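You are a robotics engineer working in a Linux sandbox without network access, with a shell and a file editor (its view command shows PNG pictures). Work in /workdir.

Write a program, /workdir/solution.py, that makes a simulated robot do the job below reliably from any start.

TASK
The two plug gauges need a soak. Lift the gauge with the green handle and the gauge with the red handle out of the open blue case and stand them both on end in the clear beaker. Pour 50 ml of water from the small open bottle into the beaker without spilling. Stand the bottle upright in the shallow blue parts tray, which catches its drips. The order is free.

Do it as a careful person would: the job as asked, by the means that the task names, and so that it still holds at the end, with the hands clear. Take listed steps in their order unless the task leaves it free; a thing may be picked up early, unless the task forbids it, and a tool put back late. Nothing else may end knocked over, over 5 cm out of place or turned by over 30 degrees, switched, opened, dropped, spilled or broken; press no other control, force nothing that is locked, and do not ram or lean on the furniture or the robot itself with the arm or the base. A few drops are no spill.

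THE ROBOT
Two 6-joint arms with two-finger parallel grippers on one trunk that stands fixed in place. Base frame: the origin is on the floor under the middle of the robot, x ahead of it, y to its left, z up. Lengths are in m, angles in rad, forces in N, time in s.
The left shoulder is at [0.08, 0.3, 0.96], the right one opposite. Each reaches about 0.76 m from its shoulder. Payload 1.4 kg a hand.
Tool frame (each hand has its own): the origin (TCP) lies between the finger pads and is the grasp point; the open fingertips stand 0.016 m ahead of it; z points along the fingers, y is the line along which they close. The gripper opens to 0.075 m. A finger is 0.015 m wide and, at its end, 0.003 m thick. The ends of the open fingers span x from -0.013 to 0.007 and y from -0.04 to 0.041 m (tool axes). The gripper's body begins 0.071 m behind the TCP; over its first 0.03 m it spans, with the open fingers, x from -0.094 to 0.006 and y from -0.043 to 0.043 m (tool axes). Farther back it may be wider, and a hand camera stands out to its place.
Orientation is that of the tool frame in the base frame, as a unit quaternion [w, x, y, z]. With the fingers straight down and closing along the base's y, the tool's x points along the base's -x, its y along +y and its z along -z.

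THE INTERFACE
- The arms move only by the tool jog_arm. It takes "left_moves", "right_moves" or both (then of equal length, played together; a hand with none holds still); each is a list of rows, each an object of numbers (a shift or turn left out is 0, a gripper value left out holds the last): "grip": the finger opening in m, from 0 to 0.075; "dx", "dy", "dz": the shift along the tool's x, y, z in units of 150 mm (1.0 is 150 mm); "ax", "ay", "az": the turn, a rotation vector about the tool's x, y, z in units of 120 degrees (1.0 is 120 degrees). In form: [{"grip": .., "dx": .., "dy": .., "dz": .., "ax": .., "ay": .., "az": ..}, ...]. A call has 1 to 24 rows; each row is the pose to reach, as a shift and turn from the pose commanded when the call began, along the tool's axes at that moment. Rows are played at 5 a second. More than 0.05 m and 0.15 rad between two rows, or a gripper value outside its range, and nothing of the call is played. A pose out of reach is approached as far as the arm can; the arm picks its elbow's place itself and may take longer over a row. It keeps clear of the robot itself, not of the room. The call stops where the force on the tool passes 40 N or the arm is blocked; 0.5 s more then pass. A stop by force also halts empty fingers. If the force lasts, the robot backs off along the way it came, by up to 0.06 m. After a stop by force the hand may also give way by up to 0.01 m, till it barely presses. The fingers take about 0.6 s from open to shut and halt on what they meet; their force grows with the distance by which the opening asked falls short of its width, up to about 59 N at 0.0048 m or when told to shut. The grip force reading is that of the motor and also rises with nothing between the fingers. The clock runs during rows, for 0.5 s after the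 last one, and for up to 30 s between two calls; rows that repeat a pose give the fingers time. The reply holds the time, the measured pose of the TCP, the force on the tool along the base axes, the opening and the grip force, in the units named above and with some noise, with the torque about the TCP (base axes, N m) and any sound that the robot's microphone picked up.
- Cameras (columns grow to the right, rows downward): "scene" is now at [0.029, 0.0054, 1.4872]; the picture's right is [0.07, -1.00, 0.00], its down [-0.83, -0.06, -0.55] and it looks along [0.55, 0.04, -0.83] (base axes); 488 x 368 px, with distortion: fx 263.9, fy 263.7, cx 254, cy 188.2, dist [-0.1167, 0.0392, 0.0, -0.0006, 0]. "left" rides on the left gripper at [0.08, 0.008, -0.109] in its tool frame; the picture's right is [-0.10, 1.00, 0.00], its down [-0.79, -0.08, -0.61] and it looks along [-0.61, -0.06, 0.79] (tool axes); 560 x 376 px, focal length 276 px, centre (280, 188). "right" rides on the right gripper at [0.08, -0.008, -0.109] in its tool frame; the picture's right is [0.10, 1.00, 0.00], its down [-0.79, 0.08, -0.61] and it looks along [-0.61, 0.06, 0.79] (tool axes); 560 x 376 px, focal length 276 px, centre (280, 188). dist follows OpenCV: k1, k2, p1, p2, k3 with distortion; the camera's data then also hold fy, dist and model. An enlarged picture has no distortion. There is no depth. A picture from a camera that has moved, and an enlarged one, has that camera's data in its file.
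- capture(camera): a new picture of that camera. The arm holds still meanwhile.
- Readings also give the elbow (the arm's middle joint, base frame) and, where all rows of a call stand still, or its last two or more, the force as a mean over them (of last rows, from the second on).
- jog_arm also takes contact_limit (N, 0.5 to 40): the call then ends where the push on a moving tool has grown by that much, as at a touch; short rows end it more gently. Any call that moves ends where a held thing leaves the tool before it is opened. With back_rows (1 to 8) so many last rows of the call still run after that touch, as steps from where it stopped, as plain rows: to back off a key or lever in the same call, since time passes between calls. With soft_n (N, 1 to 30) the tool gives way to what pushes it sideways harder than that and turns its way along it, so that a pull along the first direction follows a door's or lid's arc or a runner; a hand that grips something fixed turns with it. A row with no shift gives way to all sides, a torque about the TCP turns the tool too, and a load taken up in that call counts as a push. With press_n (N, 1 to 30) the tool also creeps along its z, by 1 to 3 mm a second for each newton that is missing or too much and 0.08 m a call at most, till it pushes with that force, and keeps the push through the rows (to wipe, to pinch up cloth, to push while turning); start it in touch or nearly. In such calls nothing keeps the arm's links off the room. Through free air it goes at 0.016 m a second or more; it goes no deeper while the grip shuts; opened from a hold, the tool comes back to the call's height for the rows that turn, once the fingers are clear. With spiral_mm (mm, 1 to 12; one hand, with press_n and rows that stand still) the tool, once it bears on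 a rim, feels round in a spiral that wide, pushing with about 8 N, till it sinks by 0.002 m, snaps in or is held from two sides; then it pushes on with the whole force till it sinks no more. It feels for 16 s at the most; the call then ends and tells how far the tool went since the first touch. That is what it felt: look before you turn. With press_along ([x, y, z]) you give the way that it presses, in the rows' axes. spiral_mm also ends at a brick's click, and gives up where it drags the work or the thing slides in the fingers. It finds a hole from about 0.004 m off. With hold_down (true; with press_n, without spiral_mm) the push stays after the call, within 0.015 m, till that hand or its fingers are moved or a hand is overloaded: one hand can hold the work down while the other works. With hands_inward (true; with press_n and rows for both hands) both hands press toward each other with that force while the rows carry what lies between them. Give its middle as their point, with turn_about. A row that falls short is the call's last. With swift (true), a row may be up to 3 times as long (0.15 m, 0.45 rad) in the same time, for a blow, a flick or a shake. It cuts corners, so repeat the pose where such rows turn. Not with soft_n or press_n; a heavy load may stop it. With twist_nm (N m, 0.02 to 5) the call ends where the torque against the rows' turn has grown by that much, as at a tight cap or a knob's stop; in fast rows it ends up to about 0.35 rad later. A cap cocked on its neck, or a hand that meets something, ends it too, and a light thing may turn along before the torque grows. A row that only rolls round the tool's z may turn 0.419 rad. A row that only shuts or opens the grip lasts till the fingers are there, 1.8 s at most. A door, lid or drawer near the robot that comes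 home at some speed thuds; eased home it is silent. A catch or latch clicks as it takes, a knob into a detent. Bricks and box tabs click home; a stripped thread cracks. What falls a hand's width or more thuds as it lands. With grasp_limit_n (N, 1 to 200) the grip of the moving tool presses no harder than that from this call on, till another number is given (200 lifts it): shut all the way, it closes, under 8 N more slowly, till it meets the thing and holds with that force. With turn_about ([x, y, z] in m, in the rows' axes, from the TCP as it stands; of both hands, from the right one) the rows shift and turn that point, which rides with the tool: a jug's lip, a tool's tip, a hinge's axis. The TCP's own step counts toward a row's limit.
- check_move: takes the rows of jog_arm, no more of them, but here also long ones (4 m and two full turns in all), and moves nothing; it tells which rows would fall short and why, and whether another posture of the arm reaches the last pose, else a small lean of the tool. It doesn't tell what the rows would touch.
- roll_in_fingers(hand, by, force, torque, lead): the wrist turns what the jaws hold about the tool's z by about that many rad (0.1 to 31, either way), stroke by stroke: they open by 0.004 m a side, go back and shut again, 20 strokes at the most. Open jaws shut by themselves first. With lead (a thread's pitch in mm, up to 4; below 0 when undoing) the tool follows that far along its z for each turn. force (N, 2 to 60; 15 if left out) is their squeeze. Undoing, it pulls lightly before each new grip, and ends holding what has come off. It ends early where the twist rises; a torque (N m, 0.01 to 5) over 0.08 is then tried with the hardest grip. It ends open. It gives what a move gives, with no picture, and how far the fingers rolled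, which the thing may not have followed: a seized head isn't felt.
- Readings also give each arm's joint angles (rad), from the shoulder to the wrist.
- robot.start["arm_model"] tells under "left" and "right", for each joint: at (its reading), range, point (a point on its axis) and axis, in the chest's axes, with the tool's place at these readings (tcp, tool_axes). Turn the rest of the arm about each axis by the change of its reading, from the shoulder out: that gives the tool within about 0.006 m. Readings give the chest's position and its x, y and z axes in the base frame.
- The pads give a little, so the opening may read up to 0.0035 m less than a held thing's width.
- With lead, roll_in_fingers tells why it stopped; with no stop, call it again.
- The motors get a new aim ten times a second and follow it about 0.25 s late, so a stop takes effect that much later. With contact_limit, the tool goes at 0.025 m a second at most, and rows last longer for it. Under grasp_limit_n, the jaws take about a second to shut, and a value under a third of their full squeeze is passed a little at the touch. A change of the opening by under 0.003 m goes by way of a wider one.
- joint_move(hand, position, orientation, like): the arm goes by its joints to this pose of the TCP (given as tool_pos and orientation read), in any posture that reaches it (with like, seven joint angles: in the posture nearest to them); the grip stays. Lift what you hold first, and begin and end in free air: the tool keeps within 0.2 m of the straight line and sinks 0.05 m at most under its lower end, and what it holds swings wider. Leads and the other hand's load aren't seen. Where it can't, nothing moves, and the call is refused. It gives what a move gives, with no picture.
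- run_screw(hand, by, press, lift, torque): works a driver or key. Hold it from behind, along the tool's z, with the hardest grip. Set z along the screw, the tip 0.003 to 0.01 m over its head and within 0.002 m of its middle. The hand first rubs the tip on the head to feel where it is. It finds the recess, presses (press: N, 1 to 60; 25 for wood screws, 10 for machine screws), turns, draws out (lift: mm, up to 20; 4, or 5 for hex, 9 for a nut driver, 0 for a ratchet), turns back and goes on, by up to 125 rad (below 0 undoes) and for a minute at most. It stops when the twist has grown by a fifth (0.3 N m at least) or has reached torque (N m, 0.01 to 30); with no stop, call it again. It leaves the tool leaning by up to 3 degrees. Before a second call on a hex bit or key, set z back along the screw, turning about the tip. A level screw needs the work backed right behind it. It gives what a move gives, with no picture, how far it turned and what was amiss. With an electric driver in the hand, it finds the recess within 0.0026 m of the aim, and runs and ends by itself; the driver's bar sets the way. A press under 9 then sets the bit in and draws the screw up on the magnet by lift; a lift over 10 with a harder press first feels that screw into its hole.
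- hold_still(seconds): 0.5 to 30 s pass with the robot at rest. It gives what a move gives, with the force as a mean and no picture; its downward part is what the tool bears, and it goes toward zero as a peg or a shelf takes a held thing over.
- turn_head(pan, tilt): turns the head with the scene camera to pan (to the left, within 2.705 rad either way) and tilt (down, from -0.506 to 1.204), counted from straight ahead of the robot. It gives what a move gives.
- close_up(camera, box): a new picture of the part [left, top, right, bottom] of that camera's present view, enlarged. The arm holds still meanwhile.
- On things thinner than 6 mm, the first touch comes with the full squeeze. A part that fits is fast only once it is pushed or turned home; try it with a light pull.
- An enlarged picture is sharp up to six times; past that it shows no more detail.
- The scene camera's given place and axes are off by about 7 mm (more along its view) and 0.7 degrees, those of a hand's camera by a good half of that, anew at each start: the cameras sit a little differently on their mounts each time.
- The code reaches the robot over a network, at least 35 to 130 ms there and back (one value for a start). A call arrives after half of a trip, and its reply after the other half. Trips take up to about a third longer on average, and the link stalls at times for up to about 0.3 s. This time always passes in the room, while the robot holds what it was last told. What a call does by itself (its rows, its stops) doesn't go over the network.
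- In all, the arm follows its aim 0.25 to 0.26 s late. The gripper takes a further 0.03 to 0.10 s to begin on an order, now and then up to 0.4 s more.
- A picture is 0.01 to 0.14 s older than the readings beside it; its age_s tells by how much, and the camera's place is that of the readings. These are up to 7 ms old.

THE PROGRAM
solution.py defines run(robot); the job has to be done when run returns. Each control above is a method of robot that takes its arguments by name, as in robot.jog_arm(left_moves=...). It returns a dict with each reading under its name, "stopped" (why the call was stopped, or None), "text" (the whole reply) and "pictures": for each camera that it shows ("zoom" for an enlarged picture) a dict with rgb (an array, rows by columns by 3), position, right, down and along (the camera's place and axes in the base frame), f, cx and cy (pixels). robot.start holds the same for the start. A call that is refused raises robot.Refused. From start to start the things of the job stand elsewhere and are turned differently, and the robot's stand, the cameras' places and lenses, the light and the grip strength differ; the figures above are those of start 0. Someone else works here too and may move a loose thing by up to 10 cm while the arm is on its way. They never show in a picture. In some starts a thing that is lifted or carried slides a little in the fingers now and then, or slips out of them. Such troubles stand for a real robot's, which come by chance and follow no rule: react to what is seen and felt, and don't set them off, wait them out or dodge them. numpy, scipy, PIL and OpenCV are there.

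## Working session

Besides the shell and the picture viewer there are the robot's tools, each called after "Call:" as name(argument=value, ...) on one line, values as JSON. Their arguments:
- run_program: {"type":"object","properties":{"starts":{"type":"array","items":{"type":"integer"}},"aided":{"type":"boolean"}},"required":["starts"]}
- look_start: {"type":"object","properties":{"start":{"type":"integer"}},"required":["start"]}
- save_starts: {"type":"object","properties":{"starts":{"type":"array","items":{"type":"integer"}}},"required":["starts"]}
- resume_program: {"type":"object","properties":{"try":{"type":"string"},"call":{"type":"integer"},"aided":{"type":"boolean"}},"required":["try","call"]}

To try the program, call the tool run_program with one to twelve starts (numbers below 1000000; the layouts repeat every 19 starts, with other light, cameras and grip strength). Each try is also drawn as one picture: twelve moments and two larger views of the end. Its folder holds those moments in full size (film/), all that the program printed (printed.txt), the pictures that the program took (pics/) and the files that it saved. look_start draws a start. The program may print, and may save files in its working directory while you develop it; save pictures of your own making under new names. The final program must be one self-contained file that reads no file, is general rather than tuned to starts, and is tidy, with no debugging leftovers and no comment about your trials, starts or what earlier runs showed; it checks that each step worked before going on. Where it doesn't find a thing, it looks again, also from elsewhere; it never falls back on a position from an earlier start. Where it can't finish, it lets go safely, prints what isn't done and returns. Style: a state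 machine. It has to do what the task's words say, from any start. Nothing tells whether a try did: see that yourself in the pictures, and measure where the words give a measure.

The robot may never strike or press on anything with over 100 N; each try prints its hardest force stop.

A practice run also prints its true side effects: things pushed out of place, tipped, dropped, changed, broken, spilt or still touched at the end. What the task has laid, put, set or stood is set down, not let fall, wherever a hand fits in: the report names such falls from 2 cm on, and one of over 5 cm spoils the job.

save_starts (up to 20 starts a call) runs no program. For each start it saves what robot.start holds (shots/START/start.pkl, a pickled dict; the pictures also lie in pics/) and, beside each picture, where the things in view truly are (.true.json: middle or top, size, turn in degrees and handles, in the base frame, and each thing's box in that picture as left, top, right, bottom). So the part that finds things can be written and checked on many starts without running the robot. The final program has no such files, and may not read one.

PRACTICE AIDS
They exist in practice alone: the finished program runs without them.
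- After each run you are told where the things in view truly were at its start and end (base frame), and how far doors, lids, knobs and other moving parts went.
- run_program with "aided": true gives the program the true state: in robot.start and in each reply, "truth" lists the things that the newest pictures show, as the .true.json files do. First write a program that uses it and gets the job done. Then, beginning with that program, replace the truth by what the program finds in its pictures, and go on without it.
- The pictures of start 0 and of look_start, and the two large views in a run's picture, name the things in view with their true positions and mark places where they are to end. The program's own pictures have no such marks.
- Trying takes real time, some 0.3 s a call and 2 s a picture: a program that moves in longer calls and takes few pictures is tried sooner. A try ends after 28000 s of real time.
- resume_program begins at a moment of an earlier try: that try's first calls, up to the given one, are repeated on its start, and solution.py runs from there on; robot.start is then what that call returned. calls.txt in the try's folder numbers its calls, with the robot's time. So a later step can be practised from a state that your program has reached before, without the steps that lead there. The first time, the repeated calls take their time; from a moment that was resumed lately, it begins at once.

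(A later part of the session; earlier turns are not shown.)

```bash
cd /workdir && wc -l src/*.py && cat src/p1_core.py
```

```text
  165 src/base0.py
   74 src/dev.py
  399 src/p1_core.py
  192 src/p2_view.py
  274 src/p3_find.py
  324 src/p4_plan.py
  503 src/p5_job.py
    2 src/x_gauges.py
   11 src/x_rim.py
   11 src/x_side.py
   12 src/x_survey.py
 1967 total
"""Soak two plug gauges: pour 50 ml into the beaker, stand the bottle in the tray, stand the gauges in the beaker.

The left hand works the bottle and the right hand the gauges. The head camera finds things roughly and reads the
water level; each hand's own camera guides that hand, because the arms are soft and their readings are a little off.
Lengths are in m; angles are in rad, except headings, pitches and slants, which are in degrees.
"""
import itertools
import math
from collections import Counter, namedtuple

import cv2
import numpy as np
from scipy import ndimage
from scipy.optimize import least_squares
from scipy.spatial.transform import Rotation

# Sizes of the workplace and its things.
BENCH_Z = 0.88
BEAKER_RADIUS, BEAKER_BORE, BEAKER_HEIGHT, BEAKER_FLOOR = 0.036, 0.033, 0.095, 0.003
BOTTLE_RADIUS, BOTTLE_HEIGHT, MOUTH_RADIUS = 0.0245, 0.14, 0.011
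TRAY_SIZE, TRAY_FLOOR = (0.15, 0.11, 0.018), 0.004
CASE_SIZE, CASE_FLOOR, LID_OPEN = (0.13, 0.164, 0.028), 0.0035, 105
LID_SIZE, LABEL_SPAN = (0.012, 0.164, 0.132), (0.051, 0.090)
FOOT_RING, RIM = (0.0219, 0.0265, 0.001), (0.0337, 0.0354, 0.094)  # inner radius, outer radius, height
SPOUT_LENGTH, SPOUT_ARC = 0.0035, 29
CASE_WALLS = [((x, 0, 0.014), (0.005, 0.164, 0.028)) for x in (-0.0625, 0.0625)] + [((-0.072, 0.02, 0.023), (0.02, 0.02, 0.046))]
CASE_WALLS += [((0, y, 0.014), (0.13, 0.005, 0.028)) for y in (-0.0795, 0.0795)]
WATER_INDEX = 1.333
WORK_AREA = (0.28, 0.74), (-0.5, 0.55)
CONTROLS_Y = 0.49  # the belt's controls stand on the bench somewhere left of this
GAUGE_LENGTH, HANDLE_LENGTH, HANDLE_FLATS, STEEL_RADIUS = 0.08, 0.054, 0.013, 0.005

# The gripper in its tool frame: rows of (z, x of the finger's slanted edge, finger thickness).
FINGER = np.array([(0.016, -0.003, 0.003), (0.004, -0.014, 0.005), (-0.0085, -0.0255, 0.007), (-0.029, -0.046, 0.012),
                   (-0.041, -0.060, 0.016), (-0.047, -0.077, 0.018), (-0.053, -0.094, 0.020), (-0.095, -0.094, 0.022)])
FINGER_BACK, TIP_ROUNDING = 0.0065, 0.0045
HAND_CAMERA = np.array([0.08, 0.0, -0.109])
WIDE_OPEN = 0.075
UP = np.array([0.0, 0.0, 1.0])


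class Setback(Exception):
    """A step did not work out."""


# ---------------------------------------------------------------------------------------------------------- geometry

Pose = namedtuple("Pose", "p R")
NO_ERROR = Pose(np.zeros(3), np.eye(3))


def unit(v):
    return np.asarray(v, float) / np.linalg.norm(v)


def turn(vector):
    return cv2.Rodrigues(np.asarray(vector, float))[0]


def turn_vector(matrix):
    return Rotation.from_matrix(matrix).as_rotvec()


def turn_about(axis, degrees):
    return turn(unit(axis) * math.radians(degrees))


def turn_between(a, b):
    """The least rotation that takes direction a to direction b."""
    axis = np.cross(unit(a), unit(b))
    return turn(axis / max(np.linalg.norm(axis), 1e-9) * math.atan2(np.linalg.norm(axis), unit(a) @ unit(b)))


def level(degrees):
    """The level unit vector of a heading."""
    return np.array([math.cos(math.radians(degrees)), math.sin(math.radians(degrees)), 0.0])


def heading_of(v):
    return math.degrees(math.atan2(v[1], v[0]))


def flat_distance(a, b):
    return math.hypot(a[0] - b[0], a[1] - b[1])


def pointing(heading, pitch):
    """Tool axes with the fingers along a heading, pitched down, and the hand camera underneath."""
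    side = level(heading + 90)
    z = turn_about(side, pitch) @ level(heading)
    return np.column_stack([np.cross(side, z), side, z])


def shifted(pose, shift):
    return Pose(pose.p + shift, pose.R)


def placed(points, pose):
    return np.asarray(points) @ pose.R.T + pose.p


def relative(points, pose):
    return (np.asarray(points) - pose.p) @ pose.R


def composed(frame, pose):
    return Pose(placed(pose.p, frame), frame.R @ pose.R)


def seen_from(frame, pose):
    return Pose(relative(pose.p, frame), frame.R.T @ pose.R)


def angle_between(a, b):
    return math.degrees(math.acos(np.clip(unit(a) @ unit(b), -1, 1)))


def circle(radius, z=0.0, count=36):
    a = np.linspace(0, 2 * math.pi, count, endpoint=False)
    return np.column_stack([radius * np.cos(a), radius * np.sin(a), np.full(count, z)])


def gripper_points(gap):
    """Points on the fingers, the body, the wrist and the hand camera, in the tool frame."""
    points = []
    for z in np.linspace(FINGER[0, 0], FINGER[-1, 0], 24):
        edge, thick = (np.interp(-z, -FINGER[:, 0], FINGER[:, k]) for k in (1, 2))
        points += itertools.product(np.linspace(FINGER_BACK, edge, 5), (-gap / 2 - thick, 0, gap / 2 + thick), [z])
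    points += itertools.product(np.linspace(FINGER_BACK, -0.094, 5), (-0.043, 0.043), (-0.071, -0.101))
    for z in np.linspace(-0.1, -0.2, 5):
        points += list(circle(0.034, z, 10) + [-0.044, 0, 0])
    points += itertools.product((0.03, 0.055, 0.08, 0.108), (-0.022, 0.022), (-0.105, -0.135))
    return np.array(points)


class Obstacles:
    """Upright cylinders and boxes that a hand has to keep clear of."""

    def __init__(self):
        self.cylinders, self.boxes = [], []

    def add_cylinder(self, foot, radius, height):
        self.cylinders.append((foot, radius, height))

    def add_box(self, pose, size):
        self.boxes.append((pose, np.array(size) / 2))

    def clearance(self, points):
        """The least distance of the points from any obstacle, negative inside one."""
        beyond = [np.column_stack([np.hypot(*(points - foot)[:, :2].T) - radius, points[:, 2] - foot[2] - height])
                  for foot, radius, height in self.cylinders]
        beyond += [np.abs(relative(points, pose)) - half for pose, half in self.boxes]
        return min(((np.linalg.norm(np.maximum(d, 0), axis=1) + np.minimum(d.max(axis=1), 0)).min() for d in beyond),
                   default=1.0)


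# -------------------------------------------------------------------------------------------------------------- arms

JOINTS = [0, 1, 3, 4, 5, 6]


class Kinematics:
    """Forward and inverse kinematics of one arm, from the robot's own arm model."""

    MARGIN = np.array([0.05, 0.05, 0.2, 0.05, 0.1, 0.05])
    AMPLE = np.array([0.15, 0.15, 0.85, 0.15, 0.3, 0.15])
    EXACT = 2e-4

    def __init__(self, model, chest):
        self.zero = np.array(model["at"])[JOINTS]
        self.axes = np.array([unit(model["axis"][j]) for j in JOINTS])
        self.points = np.array(model["point"])[JOINTS] + chest
        self.low, self.high = np.array(model["range"])[JOINTS].T
        self.tool = Pose(np.array(model["tcp"]) + chest, Rotation.from_matrix(np.array(model["tool_axes"]).T).as_matrix())

    def chain(self, q):
        R, t, axes, points = np.eye(3), np.zeros(3), [], []
        for axis, point, angle in zip(self.axes, self.points, q - self.zero):
            axes.append(R @ axis)
            points.append(R @ point + t)
            step = turn(axis * angle)
            t, R = t + R @ (point - step @ point), R @ step
        return Pose(R @ self.tool.p + t, R @ self.tool.R), np.array(axes), np.array(points)

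    def pose(self, q):
        return self.chain(q)[0]

    def descend(self, goal, q):
        """From a posture toward a pose. Returns how far the pose is still missed, and the posture."""
        low, high, best = self.low + self.MARGIN, self.high - self.MARGIN, (math.inf, q)
        for _ in range(40):
            pose, axes, points = self.chain(q)
            error = np.r_[goal.p - pose.p, 0.2 * cv2.Rodrigues(goal.R @ pose.R.T)[0].ravel()]
            miss, last = np.linalg.norm(error), best[0]
            best = (miss, q) if miss < last else best
            if miss < self.EXACT or abs(miss - last) < 1e-5:
                break
            jacobian = np.r_[np.cross(axes, pose.p - points).T, 0.2 * axes.T]
            for _ in range(2):
                step = jacobian.T @ np.linalg.solve(jacobian @ jacobian.T + (1e-5 + 0.02 * miss) * np.eye(6), error)
                jacobian[:, ((q <= low) & (step < 0)) | ((q >= high) & (step > 0))] = 0
            q = np.clip(q + step / max(1, np.abs(step).max() / 0.5), low, high)
        return best

    def solve(self, goal, near=None, within=EXACT):
        """Joint angles for a pose, continuing from `near` if given; None if it is out of reach."""
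        seeds = [near] if near is not None else [np.array([0, 0.4, 1.6, 0.5, 1.57, roll]) for roll in (0, 1.5, -1.5)]
        return next((q for miss, q in (self.descend(goal, seed) for seed in seeds) if miss < within), None)

    def ease(self, *poses):
        """How far the joints stay from their ends over some neighbouring poses: 1 is ample, below 0 is out of reach."""
        q, least = None, 1.0
        for pose in poses:
            q = self.solve(pose, q)
            if q is None:
                return -1.0
            least = min(least, *(np.minimum(q - self.low, self.high - q) - self.MARGIN) / (self.AMPLE - self.MARGIN))
        return least


class Link:
    """The robot, with its newest readings."""

    def __init__(self, robot):
        self.robot, self.readings = robot, robot.start

    def call(self, name, **arguments):
        try:
            reply = getattr(self.robot, name)(**arguments)
        except self.robot.Refused as refusal:
            raise Setback(f"{name} was refused: {refusal}") from refusal
        if "left_tool_pos" in reply:
            self.readings = reply
        return reply

    def wait(self, seconds):
        self.call("hold_still", seconds=seconds)


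class Arm:
    """One arm. It keeps track of the commanded pose and leads each soft joint by its friction and its load."""

    FRICTION = np.array([0.003, 0.010, 0.010, 0.008, 0.006, 0.004])
    MOST_TRIM = 0.045
    RAISE = np.array([0, -1.0, -0.5, 0.3, 0, 0])

    def __init__(self, link, side):
        self.link, self.side = link, side
        self.kinematics = Kinematics(link.robot.start["arm_model"][side], np.array(link.robot.start["chest position"]))
        self.base = self.kinematics.points[0]
        self.camera = Camera(link, side, self)
        self.error = NO_ERROR
        self.resume()

    def resume(self):
        """Take up from where the arm stands."""
        self.aim, self.goal_q = self.read_pose, self.q
        self.trim, self.way = np.zeros(6), np.zeros(6)

    def reading(self, name):
        return self.link.readings[f"{self.side}_{name}"]

    def corrected(self, pose):
        """Where the tool truly is at a reading, as far as `error` is known."""
        return Pose(pose.p + self.error.p, self.error.R @ pose.R)

    def as_read(self, pose):
        return Pose(pose.p - self.error.p, self.error.R.T @ pose.R)

    @property
    def read_pose(self):
        w, x, y, z = self.reading("orientation")
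        return Pose(np.array(self.reading("tool_pos")), Rotation.from_quat([x, y, z, w]).as_matrix())

    @property
    def pose(self):
        return self.corrected(self.read_pose)

    @property
    def goal(self):
        return self.corrected(self.kinematics.pose(self.goal_q))

    @property
    def q(self):
        return np.array(self.reading("joint angles"))[JOINTS]

    @property
    def gap(self):
        return self.reading("finger_gap")

    def bearing(self, point):
        return heading_of(point - self.base)

    def ease(self, *poses):
        return self.kinematics.ease(*map(self.as_read, poses))

    def limbs(self, q):
        """Points round the upper arm and round the forearm in a posture."""
        shoulder, elbow, wrist = self.kinematics.chain(q)[2][1:4]
        return [np.concatenate([end + circle(radius, 0, 12) @ turn_between(UP, b - a).T for end in (a, b)])
                for a, b, radius in ((shoulder, elbow, 0.05), (elbow, wrist, 0.03))]

    def learn_error(self, seen, true):
        """Correct the readings by an upright thing that the hand's camera sees elsewhere than it stands."""
        upright, tool = turn_between(seen.R[:, 2], UP), self.pose.p
        self.error = Pose(self.error.p + true.p + upright @ (tool - seen.p) - tool, upright @ self.error.R)

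    def play(self, postures, grip=None):
        """Send joint postures as rows, one row each."""
        kin = self.kinematics
        for first in range(0, len(postures), 24):
            rows = []
            for q in postures[first:first + 24]:
                self.way = np.clip(self.way + (q - self.goal_q) / 0.003, -1, 1)
                self.goal_q = q
                aim = kin.pose(np.clip(q + self.FRICTION * self.way + self.trim, kin.low + 0.02, kin.high - 0.02))
                move = np.r_[relative(aim.p, self.aim) / 0.15, turn_vector(self.aim.R.T @ aim.R) / math.radians(120)]
                rows.append(dict(zip(("dx", "dy", "dz", "ax", "ay", "az"), move.tolist())))
                if grip is not None:
                    rows[-1]["grip"] = grip
            try:
                reply = self.link.call("jog_arm", **{f"{self.side}_moves": rows})
                if reply["stopped"] or "out of reach" in reply["text"]:
                    raise Setback(f"the {self.side} arm stopped short: {reply['stopped'] or 'out of reach'}")
            except Setback:
                self.resume()
                raise
            self.aim = aim

    def move(self, *poses, step=0.025, swing=0.08, grip=None):
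        """Go through the poses in straight lines, by at most `step` and `swing` a row."""
        start, q, postures = self.goal, self.goal_q, []
        for end in poses:
            rotation = turn_vector(start.R.T @ end.R)
            count = math.ceil(max(np.linalg.norm(end.p - start.p) / step, np.linalg.norm(rotation) / swing, 1))
            for part in np.arange(1, count + 1) / count:
                pose = Pose(start.p + (end.p - start.p) * part, start.R @ turn(rotation * part))
                q = self.kinematics.solve(self.as_read(pose), q, within=0.01)
                if q is None:
                    raise Setback(f"a pose is out of the {self.side} arm's reach")
                postures.append(q)
            start = end
        self.play(postures, grip)

    def travel(self, goal, obstacles, load=(), grip=None):
        """Swing by the joints to a pose, in an arc as high as the obstacles call for."""
        kin = self.kinematics
        end = kin.solve(self.as_read(goal))
        if end is None:
            raise Setback(f"a pose is out of the {self.side} arm's reach")
        body = np.array([*gripper_points(max(self.gap, grip or 0)), *load])
        share = np.linspace(0, 1, 120)
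        arcs = []
        for height in (0, 0.1, 0.2, 0.35, 0.5):
            way = self.goal_q + np.outer(share, end - self.goal_q) + np.outer(np.sin(math.pi * share), height * self.RAISE)
            way = np.clip(way, kin.low + kin.MARGIN, kin.high - kin.MARGIN)
            room = [obstacles.clearance(placed(body, kin.pose(q))) for q in way[::7]]
            arcs.append((min(room), way))
            if min(room) > min(0.035, room[0], room[-1]) - 0.003:
                break
        way = max(arcs, key=lambda arc: arc[0])[1]
        poses = [kin.pose(q) for q in way]
        rows = np.cumsum([0] + [max(np.linalg.norm(b.p - a.p) / 0.03, np.linalg.norm(turn_vector(a.R.T @ b.R)) / 0.1)
                                for a, b in zip(poses, poses[1:])])
        self.play([way[min(np.searchsorted(rows, row), len(way) - 1)]
                   for row in np.linspace(0, rows[-1], math.ceil(rows[-1]) + 2)[1:]], grip)

    def rise(self, z):
        """Go straight up to a height, or as far as the arm reaches."""
        start = self.goal
        for lift in np.arange(z - start.p[2], 0.005, -0.02):
            if self.kinematics.solve(self.as_read(shifted(start, lift * UP)), self.goal_q) is not None:
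                return self.move(shifted(start, lift * UP))

    def settle(self, within=0.002):
        """Trim the joints till the tool stands at its goal. Only for use in free air."""
        for _ in range(3):
            goal, pose = self.goal, self.pose
            if np.linalg.norm(goal.p - pose.p) < within and np.linalg.norm(turn_vector(goal.R.T @ pose.R)) < 8 * within:
                return
            short = self.goal_q - self.q
            short[np.abs(short) < 0.002] = 0
            self.trim = np.clip(self.trim + short, -self.MOST_TRIM, self.MOST_TRIM)
            self.way = np.where(short == 0, self.way, np.sign(short))
            self.play([self.goal_q])

    def lower_till_touch(self, depth, step=0.003):
        """Feel down by at most `depth`; the tool has touched where it stops following. Returns whether it has."""
        lag = self.pose.p[2] - self.goal.p[2]
        for _ in range(math.ceil(depth / step)):
            before = self.pose.p[2]
            self.move(shifted(self.goal, -step * UP), step=step)
            if self.pose.p[2] - self.goal.p[2] - lag > 0.0045 and before - self.pose.p[2] < 0.4 * step:
                return True
        return False

    def set_gap(self, gap, force=None):
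        limit = {} if force is None else {"grasp_limit_n": force}
        self.link.call("jog_arm", **{f"{self.side}_moves": [{"grip": gap}] * 3}, **limit)
```

```bash
cd /workdir && cat src/p2_view.py
```

```text
# ------------------------------------------------------------------------------------------------------------ seeing

# Hue and its half width in degrees, and the least saturation.
COLOURS = {"label": (38, 13, 0.4), "faint label": (38, 15, 0.2), "red": (-5, 22, 0.27), "green": (143, 32, 0.27),
           "case": (216, 20, 0.3)}


def white_balanced(rgb):
    pixels = rgb[::4, ::4].reshape(-1, 3)
    most = pixels.max(axis=1)
    grey = pixels[(most > 60) & (most < 235) & (pixels.min(axis=1) > 0.7 * most)]
    return rgb if len(grey) < 300 else rgb / np.median(grey / grey.mean(axis=1, keepdims=True), axis=0)


class View:
    """One picture with the pose and the lens of its camera."""

    def __init__(self, picture):
        self.rgb = white_balanced(np.asarray(picture["rgb"], np.float32))
        self.size = np.array(self.rgb.shape[1::-1])
        axes = np.column_stack([picture["right"], picture["down"], picture["along"]])
        self.pose = Pose(np.array(picture["position"]), Rotation.from_matrix(axes).as_matrix())
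        self.focal = np.array([picture["f"], picture.get("fy", picture["f"])], float)
        self.centre = np.array([picture["cx"], picture["cy"]]) - 0.5
        self.dist = np.array(picture.get("dist", np.zeros(5)), float)

    def bend(self, flat):
        k1, k2, p1, p2, k3 = self.dist
        x, y = flat[..., 0], flat[..., 1]
        r2 = x * x + y * y
        scale = 1 + r2 * (k1 + r2 * (k2 + r2 * k3))
        return np.stack([x * scale + 2 * p1 * x * y + p2 * (r2 + 2 * x * x),
                         y * scale + 2 * p2 * x * y + p1 * (r2 + 2 * y * y)], axis=-1)

    def project(self, points):
        local = relative(points, self.pose)
        return self.bend(local[..., :2] / np.maximum(local[..., 2:], 1e-3)) * self.focal + self.centre

    def rays(self, pixels):
        """The directions of pixels, scaled to a depth of one."""
        bent = flat = (np.asarray(pixels, float) - self.centre) / self.focal
        for _ in range(8):
            flat = flat + bent - self.bend(flat)
        return np.concatenate([flat, np.ones_like(flat[..., :1])], axis=-1) @ self.pose.R.T

    def at_height(self, pixels, z):
        rays = self.rays(pixels)
        return self.pose.p + rays * (z - self.pose.p[2]) / rays[..., 2:]

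    def shows(self, points, margin=0):
        pixels = self.project(points)
        return ((pixels >= margin) & (pixels <= self.size - 1 - margin)).all(axis=-1)

    def pixel_size(self, point):
        return relative(point, self.pose)[2] / self.focal[0]

    def sample(self, image, points):
        return ndimage.map_coordinates(image, np.moveaxis(self.project(points)[..., ::-1], -1, 0), order=1, mode="nearest")

    def box_round(self, points):
        """The box for a close-up that shows all the points."""
        pixels = self.project(points)
        low, high = pixels.min(axis=0), pixels.max(axis=0)
        half = self.size / 2 * np.clip(((high - low) / self.size).max(), 1 / 6, 1)
        middle = np.clip((low + high) / 2, half, self.size - half)
        return [int(v) for v in (*(middle - half), *(middle + half))]

    def mask(self, *bodies):
        """The pixels that convex bodies cover."""
        mask = np.zeros(self.rgb.shape[:2], np.uint8)
        for points in bodies:
            ahead = np.linalg.norm(points - self.pose.p, axis=1) < 2 * relative(points, self.pose)[:, 2]
            if ahead.any():
                cv2.fillConvexPoly(mask, cv2.convexHull(np.rint(self.project(points[ahead])).astype(np.int32)), 1)
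        return mask > 0

    def shade(self, blur=0.7):
        """The logarithm of the brightness, so that differences are contrasts."""
        return cv2.GaussianBlur(np.log(self.rgb.mean(axis=2) + 8), (0, 0), blur)

    def paint(self, colour):
        """How surely each pixel has one of the job's colours, from 0 to 1."""
        hue, sat, value = cv2.split(cv2.cvtColor(cv2.GaussianBlur(self.rgb, (0, 0), 0.6), cv2.COLOR_RGB2HSV))
        middle, width, least = COLOURS[colour]
        off = np.abs((hue - middle + 180) % 360 - 180)
        return np.clip(np.minimum.reduce([(width - off) / 12, (sat - least) / 0.2, (value - 22) / 16]) + 0.5, 0, 1)


class Camera:
    """The head's camera, or that of an arm's hand."""

    def __init__(self, link, name, arm=None):
        self.link, self.name, self.arm = link, name, arm
        self.misfit = np.zeros(3)
        self.wide = None

    def view(self, picture):
        view = View(picture)
        if self.arm is not None:
            view.pose = composed(self.arm.pose, shifted(seen_from(self.arm.read_pose, view.pose), self.misfit))
        return view

    def look(self):
        self.wide = self.view(self.link.call("capture", camera=self.name)["pictures"][self.name])
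        return self.wide

    def close_up(self, points):
        """An enlarged picture of some points; the camera must not have moved since its last look."""
        return self.view(self.link.call("close_up", camera=self.name, box=self.wide.box_round(points))["pictures"]["zoom"])


def likeness(before, now, region, hidden, play):
    """How alike the edges in a region of two views are, shifted by up to `play` pixels; 1 if too few of them show."""
    old, new = (np.dstack(np.gradient(view.shade())) for view in (before, now))
    seen = region & ~hidden
    if (old[seen] ** 2).sum() < 0.25 * (old[region] ** 2).sum() or not seen.any():
        return 1.0
    return max(unit(old[seen].ravel()) @ unit(np.roll(new, shift, (0, 1))[seen].ravel())
               for shift in itertools.product(range(-play, play + 1), repeat=2))


Fit = namedtuple("Fit", "pose share")


def blobs(mask, close=1):
    """The pixels of each patch of a mask, largest first."""
    labels, count = ndimage.label(cv2.morphologyEx(mask.astype(np.uint8), cv2.MORPH_CLOSE, np.ones((close, close))))
    patches = ndimage.value_indices(labels, ignore_value=0).values()
    return sorted((np.column_stack(p[::-1]).astype(np.float32) for p in patches if len(p[0]) > 12), key=len, reverse=True)


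def traced(view, pose, loop, count=80):
    """Evenly spread points of a model's closed loop, with their outward normals in the picture."""
    loop = np.r_[loop, loop[:1]]
    pixels = view.project(placed(loop, pose))
    sides = np.diff(pixels, axis=0)
    run = np.r_[0, np.cumsum(np.linalg.norm(sides, axis=1))]
    marks = (np.arange(count) + 0.5) / count * run[-1]
    normals = sides[np.searchsorted(run, marks) - 1] @ [[0, -1], [1, 0]]
    normals *= math.copysign(1, cv2.contourArea(pixels.astype(np.float32), oriented=True))
    points = np.column_stack([np.interp(marks, run, c) for c in loop.T])
    return np.c_[points, normals / np.linalg.norm(normals, axis=1, keepdims=True)]


def silhouette(*parts):
    """The outline of convex parts."""
    def outline(view, pose):
        hulls = [cv2.convexHull(view.project(placed(part, pose)).astype(np.float32), returnPoints=False) for part in parts]
        return np.concatenate([traced(view, pose, part[hull.ravel()]) for part, hull in zip(parts, hulls)])
    return outline


def tamed(misses):
    """Misses with the large ones made small, so that they can't rule a fit."""
    return np.sign(misses) * np.sqrt(np.log1p(misses ** 2))


def fit_outline(view, image, outline, pose, spread, reaches, least=0.25):
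    """Move a model from `pose` till its outline lies where the image falls off by at least `least`.

    `spread` is how far it may shift along and turn about its own axes, `reaches` are the search widths in pixels, and
    the result's share is the part of the outline that was met.
    """
    spread, change, share = np.array(spread, float), np.zeros(6), 0.0

    def moved(c):
        return Pose(pose.p + pose.R @ (c * spread)[:3], pose.R @ turn((c * spread)[3:]))

    for reach in reaches:
        points, normals = np.hsplit(outline(view, moved(change)), [3])
        pixels = view.project(placed(points, moved(change)))
        steps = np.arange(-reach - 3, reach + 3.1, 0.25)
        strips = pixels[:, None] + normals[:, None] * steps[:, None]
        values = ndimage.map_coordinates(image, [strips[..., 1], strips[..., 0]], order=1, mode="nearest")
        fall = -14 * ndimage.gaussian_filter1d(values, 4, axis=1, order=1, mode="nearest")
        fall[:, np.abs(steps) > reach] = 0
        best = np.argmax(fall * (1 - 0.4 * np.abs(steps) / reach), axis=1)
        peak = np.maximum(fall - 0.6 * fall[np.arange(len(best)), best, None], 0) * (np.abs(steps - steps[best, None]) < 2.5)
        offset = peak @ steps / np.maximum(peak.sum(axis=1), 1e-9)
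        met = (fall.max(axis=1) > least) & view.shows(placed(points, moved(change)), 2)
        if met.sum() < 10:
            return Fit(moved(change), 0.0)
        edges, scale = pixels + normals * offset[:, None], max(reach / 4, 0.5)

        def misses(c):
            return ((view.project(placed(points[met], moved(c))) - edges[met]) * normals[met]).sum(axis=1)

        change = least_squares(lambda c: np.r_[tamed(misses(c) / scale), c], change, max_nfev=15).x
        share = (np.abs(misses(change)) < 2 * scale).sum() / len(points)
    return Fit(moved(change), share)
```

```bash
cd /workdir && cat src/p3_find.py
```

```text
# ------------------------------------------------------------------------------------------------------------ things

def corners(size, pose=Pose(np.zeros(3), np.eye(3))):
    return placed(np.array(list(itertools.product((-0.5, 0.5), repeat=3))) * size, pose)


def standing(point, yaw=0.0, z=BENCH_Z):
    return Pose(np.array([point[0], point[1], z]), turn_about(UP, yaw))


def on_bench(points):
    (x0, x1), (y0, y1) = WORK_AREA
    return (x0 < points[..., 0]) & (points[..., 0] < x1) & (y0 < points[..., 1]) & (points[..., 1] < y1)


def flat_box(view, pixels, z):
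    """Middle, length, width and heading of a patch that lies level at a height."""
    points = view.at_height(cv2.convexHull(pixels)[:, 0], z)
    (x, y), (a, b), angle = cv2.minAreaRect(points[:, :2].astype(np.float32))
    return np.array([x, y, z]), max(a, b), min(a, b), angle + (90 if a < b else 0)


def best_fit(fits):
    return max(fits, key=lambda fit: fit.share, default=Fit(None, 0.0))


def best_of(fits, least):
    """The pose of the best fit, or None if even that is poor."""
    best = best_fit(fits)
    return best.pose if best.share >= least else None


# Models. The bottle, the beaker, the tray and the case have their origin in the middle of their foot, with z up; x points
# to the case's hinge and the beaker's spout. A gauge has its origin in the middle of its handle, with x toward the steel.
TRAY = corners(TRAY_SIZE) + [0, 0, TRAY_SIZE[2] / 2]
CASE_BOX = Pose(np.array([0, 0, CASE_SIZE[2] / 2]), np.eye(3))
CASE_LID = Pose(np.array([0.087, 0, 0.091]), turn_about([0, 1, 0], LID_OPEN - 90))
HANDLE = np.array([(end * HANDLE_LENGTH / 2, y, z) for end in (-1, 1) for y, z, _ in circle(HANDLE_FLATS / 3 ** 0.5, 0, 6)])


def find_tray(view, case):
    red, green, blue = cv2.split(np.log(cv2.GaussianBlur(view.rgb, (0, 0), 0.6) + 8))
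    light = green - np.median(green)
    tint = np.clip(np.minimum.reduce([(green - red) / 0.12 - 0.35, (blue - green) / 0.05 + 2.5, light / 0.3 + 1]), 0, 1)
    fits = []
    for patch in blobs(tint > 0.5, 3):
        middle, length, width, yaw = flat_box(view, patch, BENCH_Z + TRAY_SIZE[2] / 2)
        if on_bench(middle) and 0.1 < length < 0.2 and 0.07 < width < 0.15 and flat_distance(middle, case.p) > 0.1:
            fits += [fit_outline(view, tint, silhouette(TRAY), standing(middle, yaw + extra), (0.02, 0.02, 0, 0, 0, 0.3), (6, 3))
                     for extra in (0, 90)]
    return best_of(fits, 0.55)


def find_case(view):
    paint, outline = view.paint("case"), silhouette(corners(CASE_SIZE, CASE_BOX), corners(LID_SIZE, CASE_LID))
    for patch in blobs(paint > 0.5, 3)[:3]:
        middle = view.at_height(patch.mean(axis=0), BENCH_Z + 0.05)
        if on_bench(middle) and len(patch) * view.pixel_size(middle) ** 2 > 0.012:
            guesses = [standing(middle - 0.04 * level(yaw), yaw) for yaw in range(0, 360, 30)]
            return best_of((fit_outline(view, paint, outline, guess, (0.03, 0.03, 0, 0, 0, 0.3), (12, 6, 3))
                            for guess in guesses), 0.4)
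    return None


def label_outline(view, pose):
    """The outline of the side of the bottle's label that faces the camera."""
    eye = relative(view.pose.p, pose)
    half = math.degrees(math.acos(min(BOTTLE_RADIUS / math.hypot(*eye[:2]), 0.9)))
    arc = np.array([BOTTLE_RADIUS * level(heading_of(eye) + a) for a in np.linspace(-half, half, 25)])
    return traced(view, pose, np.r_[arc + LABEL_SPAN[0] * UP, arc[::-1] + LABEL_SPAN[1] * UP])


def spot_bottles(view):
    """Places where a label's colour shows in a wide view."""
    patches = blobs(view.paint("faint label") > 0.5, 5)
    places = [(view.at_height(p.mean(axis=0), BENCH_Z + np.mean(LABEL_SPAN)), len(p)) for p in patches]
    return [standing(p + 0.01 * unit(p * [1, 1, 0])) for p, area in places if on_bench(p) and area * view.pixel_size(p) ** 2 > 2e-4]


def fit_standing_bottle(view, guess):
    return fit_outline(view, view.paint("label"), label_outline, guess, (0.02, 0.02, 0, 0, 0, 0), (24, 12, 6, 3))


def aimed_at(view, pose, point, patch):
    """A pose swung about the camera till a point of the model shows in the middle of a patch."""
    low, high = patch.min(axis=0), patch.max(axis=0)
    swing = turn_between(placed(point, pose) - view.pose.p, view.rays((low + high) / 2))
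    return Pose(view.pose.p + swing @ (pose.p - view.pose.p), swing @ pose.R)


def fit_near_bottle(view, guess, within):
    """The bottle in a hand's view, where its label shows within some distance of the guess."""
    paint, middle = view.paint("label"), np.array([0, 0, np.mean(LABEL_SPAN)])
    size = view.pixel_size(placed(middle, guess))
    guesses = [aimed_at(view, guess, middle, patch) for patch in blobs(paint > 0.5, 5) if len(patch) * size ** 2 > 4e-4]
    return best_of((fit_outline(view, paint, label_outline, g, (0.02, 0.02, 0.02, 0.015, 0.015, 0), (16, 10, 6, 3))
                    for g in guesses if np.linalg.norm(g.p - guess.p) < within), 0.45)


def fit_held_bottle(view, guess):
    paint = view.paint("label")
    return max((fit_outline(view, paint, label_outline, shifted(guess, slid * guess.R[:, 2]), (0.003, 0.003, 0.012, 0, 0, 0),
                            (20, 10, 5, 3)) for slid in (0, -0.012)), key=lambda fit: fit.share)


def steel_first(view, pose):
    """A gauge's pose with x toward the end where the shiny steel shows."""
    shade = view.shade()
    strip = np.array([[(HANDLE_LENGTH / 2 + x, y, 0) for y in np.linspace(-0.007, 0.007, 15)] for x in np.linspace(0.007, 0.019, 7)])
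    ways = [pose, Pose(pose.p, pose.R @ turn_about(UP, 180))]
    return max(ways, key=lambda way: np.median(np.abs(np.diff(view.sample(shade, placed(strip, way)), 2)).mean(axis=1)))


def spot_gauges(view, colour):
    """Poses of the patches that could be a gauge's handle lying down."""
    boxes = [flat_box(view, patch, BENCH_Z + 0.01) for patch in blobs(view.paint(colour) > 0.5, 2)]
    return [Pose(middle, turn_about(UP, yaw)) for middle, length, width, yaw in boxes
            if on_bench(middle) and 0.025 < length < 0.085 and width < 0.032]


def fit_lying_gauge(view, colour, guess):
    return fit_outline(view, view.paint(colour), silhouette(HANDLE), guess, (0.01, 0.01, 0, 0, 0, 0.1), (12, 6, 3, 3))


def band_outline(band, arc=180):
    """The outline of a level band, within some degrees of its side that is far from the camera."""
    inner, outer, height = band

    def outline(view, pose):
        marks = np.concatenate([traced(view, pose, circle(radius, height, 120), 60) * [1, 1, 1, side, side]
                                for radius, side in ((inner, -1), (outer, 1))])
        away = unit(-relative(view.pose.p, pose)[:2])
        return marks[marks[:, :2] @ away >= np.hypot(*marks[:, :2].T) * math.cos(math.radians(arc))]
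    return outline


def rim_outline(view, pose):
    """The outline of the round bead along the beaker's rim and spout."""
    inner, outer, height = RIM
    spout = SPOUT_LENGTH * np.clip(1 - np.abs((np.arange(0, 360, 3) + 180) % 360 - 180) / SPOUT_ARC, 0, 1) ** 1.5
    marks = traced(view, pose, circle((inner + outer) / 2 + spout, height, 120), 60)
    across = (outer - inner) / 2 * marks[:, 3:] @ view.pose.R[:, :2].T @ pose.R
    return np.concatenate([np.c_[marks[:, :3] + side * across, side * marks[:, 3:]] for side in (-1, 1)])


def ring_scores(view, band, places):
    """How well a dark band shows where `places` puts the points of a beaker, for each of its many choices."""
    inner, outer, height = band
    size = view.pixel_size(np.median(places(height * UP[None]), axis=0)[0])
    width = 2 * int(0.004 / size) + 3
    dark = np.minimum(cv2.morphologyEx(view.shade(0.5), cv2.MORPH_BLACKHAT, np.ones((width, width))), 0.3)
    dark = cv2.GaussianBlur(dark, (0, 0), 0.0008 / size)
    on, *off = (view.sample(dark, places(circle((inner + outer) / 2 + beside, height, 24))).mean(axis=1)
                for beside in (0, -0.007, 0.007))
    return on - np.mean(off, axis=0)


def spot_beakers(view):
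    """The likeliest places of the beaker in a wide view: it shows as a dark ring in its foot and a dark rim."""
    grid = np.stack(np.meshgrid(*(np.arange(*span, 0.003) for span in WORK_AREA), [BENCH_Z]), axis=-1).reshape(-1, 3)
    scores = ring_scores(view, FOOT_RING, lambda points: grid[:, None] + points)
    grid, scores = grid[np.argsort(scores)[-1500:]], np.sort(scores)[-1500:]
    scores += ring_scores(view, RIM, lambda points: grid[:, None] + points)
    places = []
    for place in grid[np.argsort(-scores)]:
        if len(places) < 3 and all(flat_distance(place, other) > 0.03 for other in places):
            places.append(place)
    return [standing(place) for place in places]


def refit_rim(view, guess):
    """The beaker as its rim shows it from afar, from a close guess."""
    pose, share = fit_outline(view, -view.shade(), rim_outline, guess, (0.008, 0.008, 0.008, 0, 0, 0.3), (7, 4, 3), 0.12)
    middle = view.at_height(view.project(pose.p + RIM[2] * UP), BENCH_Z + RIM[2])
    return Fit(standing(middle, heading_of(pose.R[:, 0])), share)


def fit_rim(view, guess):
    place = fit_outline(view, -view.shade(), band_outline(RIM), guess, (0.01, 0.01, 0, 0, 0, 0), (14, 7), 0.12).pose.p
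    return best_fit(refit_rim(view, standing(place, yaw)) for yaw in range(0, 360, 30))


def refraction(view, beaker):
    """How far the beaker's foot ring seems to shift, away from the camera, for each ml of water."""
    sight = unit(beaker.p - view.pose.p)
    sine = math.hypot(*sight[:2])
    slope = math.tan(math.asin(sine)) - math.tan(math.asin(sine / WATER_INDEX))
    return unit(sight * [1, 1, 0]) * slope * 1e-6 / (math.pi * BEAKER_BORE ** 2)


def fit_foot_ring(view, guess):
    """The foot ring as it seems to lie, without its near side, which water may hide."""
    return fit_outline(view, -view.shade(), band_outline(FOOT_RING, 125), guess, (0.004, 0.004, 0, 0, 0, 0), (9, 5, 3, 3), 0.08)


def spot_near_beaker(view, guess, band, degrees):
    """The guess swung about a hand's camera, by some degrees at most, till a band of the beaker meets the picture's."""
    angles = np.radians(np.linspace(-degrees, degrees, 75))
    swings = Rotation.from_rotvec([view.pose.R @ (a, b, 0) for a in angles for b in angles]).as_matrix()
    eye = view.pose.p
    scores = ring_scores(view, band, lambda points: eye + (placed(points, guess) - eye) @ swings.transpose(0, 2, 1))
    swing = swings[np.argmax(scores)]
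    return Pose(eye + swing @ (guess.p - eye), swing @ guess.R)


def fit_near_rim(view, guess, within):
    """The beaker as its rim shows it to a hand's camera, within some distance of the guess."""
    def outline(view, pose):
        return rim_outline(view, composed(pose, foot)) + [*foot.p, 0, 0]
    foot, top = Pose(-RIM[2] * UP, np.eye(3)), Pose(RIM[2] * UP, np.eye(3))
    sight, fits = composed(guess, top).p - view.pose.p, []
    for farther in (-0.4, 0, 0.4):
        start = spot_near_beaker(view, shifted(guess, farther * within * unit(sight)), RIM, math.degrees(within / np.linalg.norm(sight)))
        fits.append(fit_outline(view, -view.shade(), outline, composed(start, top), (*[within / 4] * 3, 0.03, 0.03, 0), (6, 4, 3, 3), 0.15))
    pose, share = best_fit(fits)
    return Fit(composed(pose, foot), share)


def fit_near_foot(view, guess):
    """The dry beaker in a hand's view. Seen flatly through the glass, its foot ring seems a little smaller."""
    scale = min(1 - 0.0026 * (angle_between(view.pose.p - guess.p, guess.R[:, 2]) - 43), 1)
    band = np.multiply(FOOT_RING, scale)
    return fit_outline(view, -view.shade(1.0), band_outline(band), guess, (0.015, 0.015, 0.015, 0.05, 0.05, 0), (10, 6, 4, 4), 0.08)


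def fit_near_gauge(view, colour, guess, within):
    """A lying gauge in a hand's view, where its handle shows within some distance of the guess."""
    paint, size, fits = view.paint(colour), view.pixel_size(guess.p), []
    for patch in blobs(paint > 0.5, 3):
        middle, length, width, yaw = flat_box(view, patch, guess.p[2])
        if 2e-4 < len(patch) * size ** 2 < 2e-3 and flat_distance(middle, guess.p) < within:
            yaw += 180 * (level(yaw) @ guess.R[:, 0] < 0)
            pose = aimed_at(view, Pose(guess.p, turn_about(UP, yaw)), np.zeros(3), patch)
            fits.append(fit_outline(view, paint, silhouette(HANDLE), pose, (0.015, 0.015, 0.015, 0.2, 0.04, 0.1), (14, 8, 4, 3)))
    return best_of(fits, 0.6)


def fit_fingertips(views, gaps, tool):
    """The tool's pose as the fingertips show it in two views that differ only in the gap."""
    tips = [np.array([(x, side * (gap / 2 + y), z - TIP_ROUNDING) for z, edge, thick in FINGER[:4]
                      for x in (edge, FINGER_BACK) for y in (0, thick)]) for side in (-1, 1) for gap in gaps]

    def outline(view, pose):
        marks = silhouette(*tips)(view, pose)
        return marks[marks[:, 2] > -0.02]
    change = views[0].shade() - views[1].shade()
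    change = np.abs(change - np.median(change))
    guesses = [shifted(tool, tool.R @ (x, y, 0)) for x in (-0.006, 0, 0.006) for y in (-0.005, 0, 0.005)]
    return best_of((fit_outline(views[0], change, outline, guess, (0.005, 0.005, 0.005, 0, 0, 0), (10, 6, 3, 2), 0.15)
                    for guess in guesses), 0.4)


def fit_held_gauge(view, colour, guess):
    paint = view.paint(colour)
    return max((fit_outline(view, paint, silhouette(HANDLE), shifted(guess, slid * guess.R[:, 0]),
                            (0.006, 0, 0.001, 0, 0.02, 0), (16, 8, 4, 3)) for slid in (0, 0.008, -0.008)), key=lambda fit: fit.share)


def find_standing_gauge(view, colour, beaker, likely_foot):
    """The pose of a gauge that stands on the beaker's floor, if its handle shows there."""
    paint = cv2.GaussianBlur(view.paint(colour), (0, 0), 0.003 / view.pixel_size(beaker.p))
    feet = np.concatenate([circle(radius, BEAKER_FLOOR + 0.002, 1 + int(radius / 0.0005)) for radius in np.arange(0, 0.029, 0.004)])
    tops = np.r_[circle(BEAKER_BORE - 0.007, 0, 48), circle(0.016, 0, 24), circle(0.006, 0, 8)]
    feet, tops = np.repeat(feet, len(tops), axis=0), np.tile(tops, (len(feet), 1))
    tops[:, 2] = feet[:, 2] + np.sqrt(GAUGE_LENGTH ** 2 - ((tops - feet)[:, :2] ** 2).sum(axis=1))
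    down = (feet - tops) / GAUGE_LENGTH
    on, off = (view.sample(paint, beaker.p + tops[:, None] + down[:, None] * np.array(marks)[:, None]).mean(axis=1)
               for marks in (np.linspace(0.002, HANDLE_LENGTH - 0.002, 8), [-0.011, HANDLE_LENGTH + 0.011]))
    best = np.argmax(on - 0.4 * off + 2 * np.hypot(*tops[:, :2].T) - 4 * np.hypot(*(feet - likely_foot)[:, :2].T))
    if on[best] - 0.4 * off[best] < 0.45:
        return None
    return Pose(beaker.p + tops[best] + down[best] * HANDLE_LENGTH / 2, turn_between([1, 0, 0], down[best]))
```

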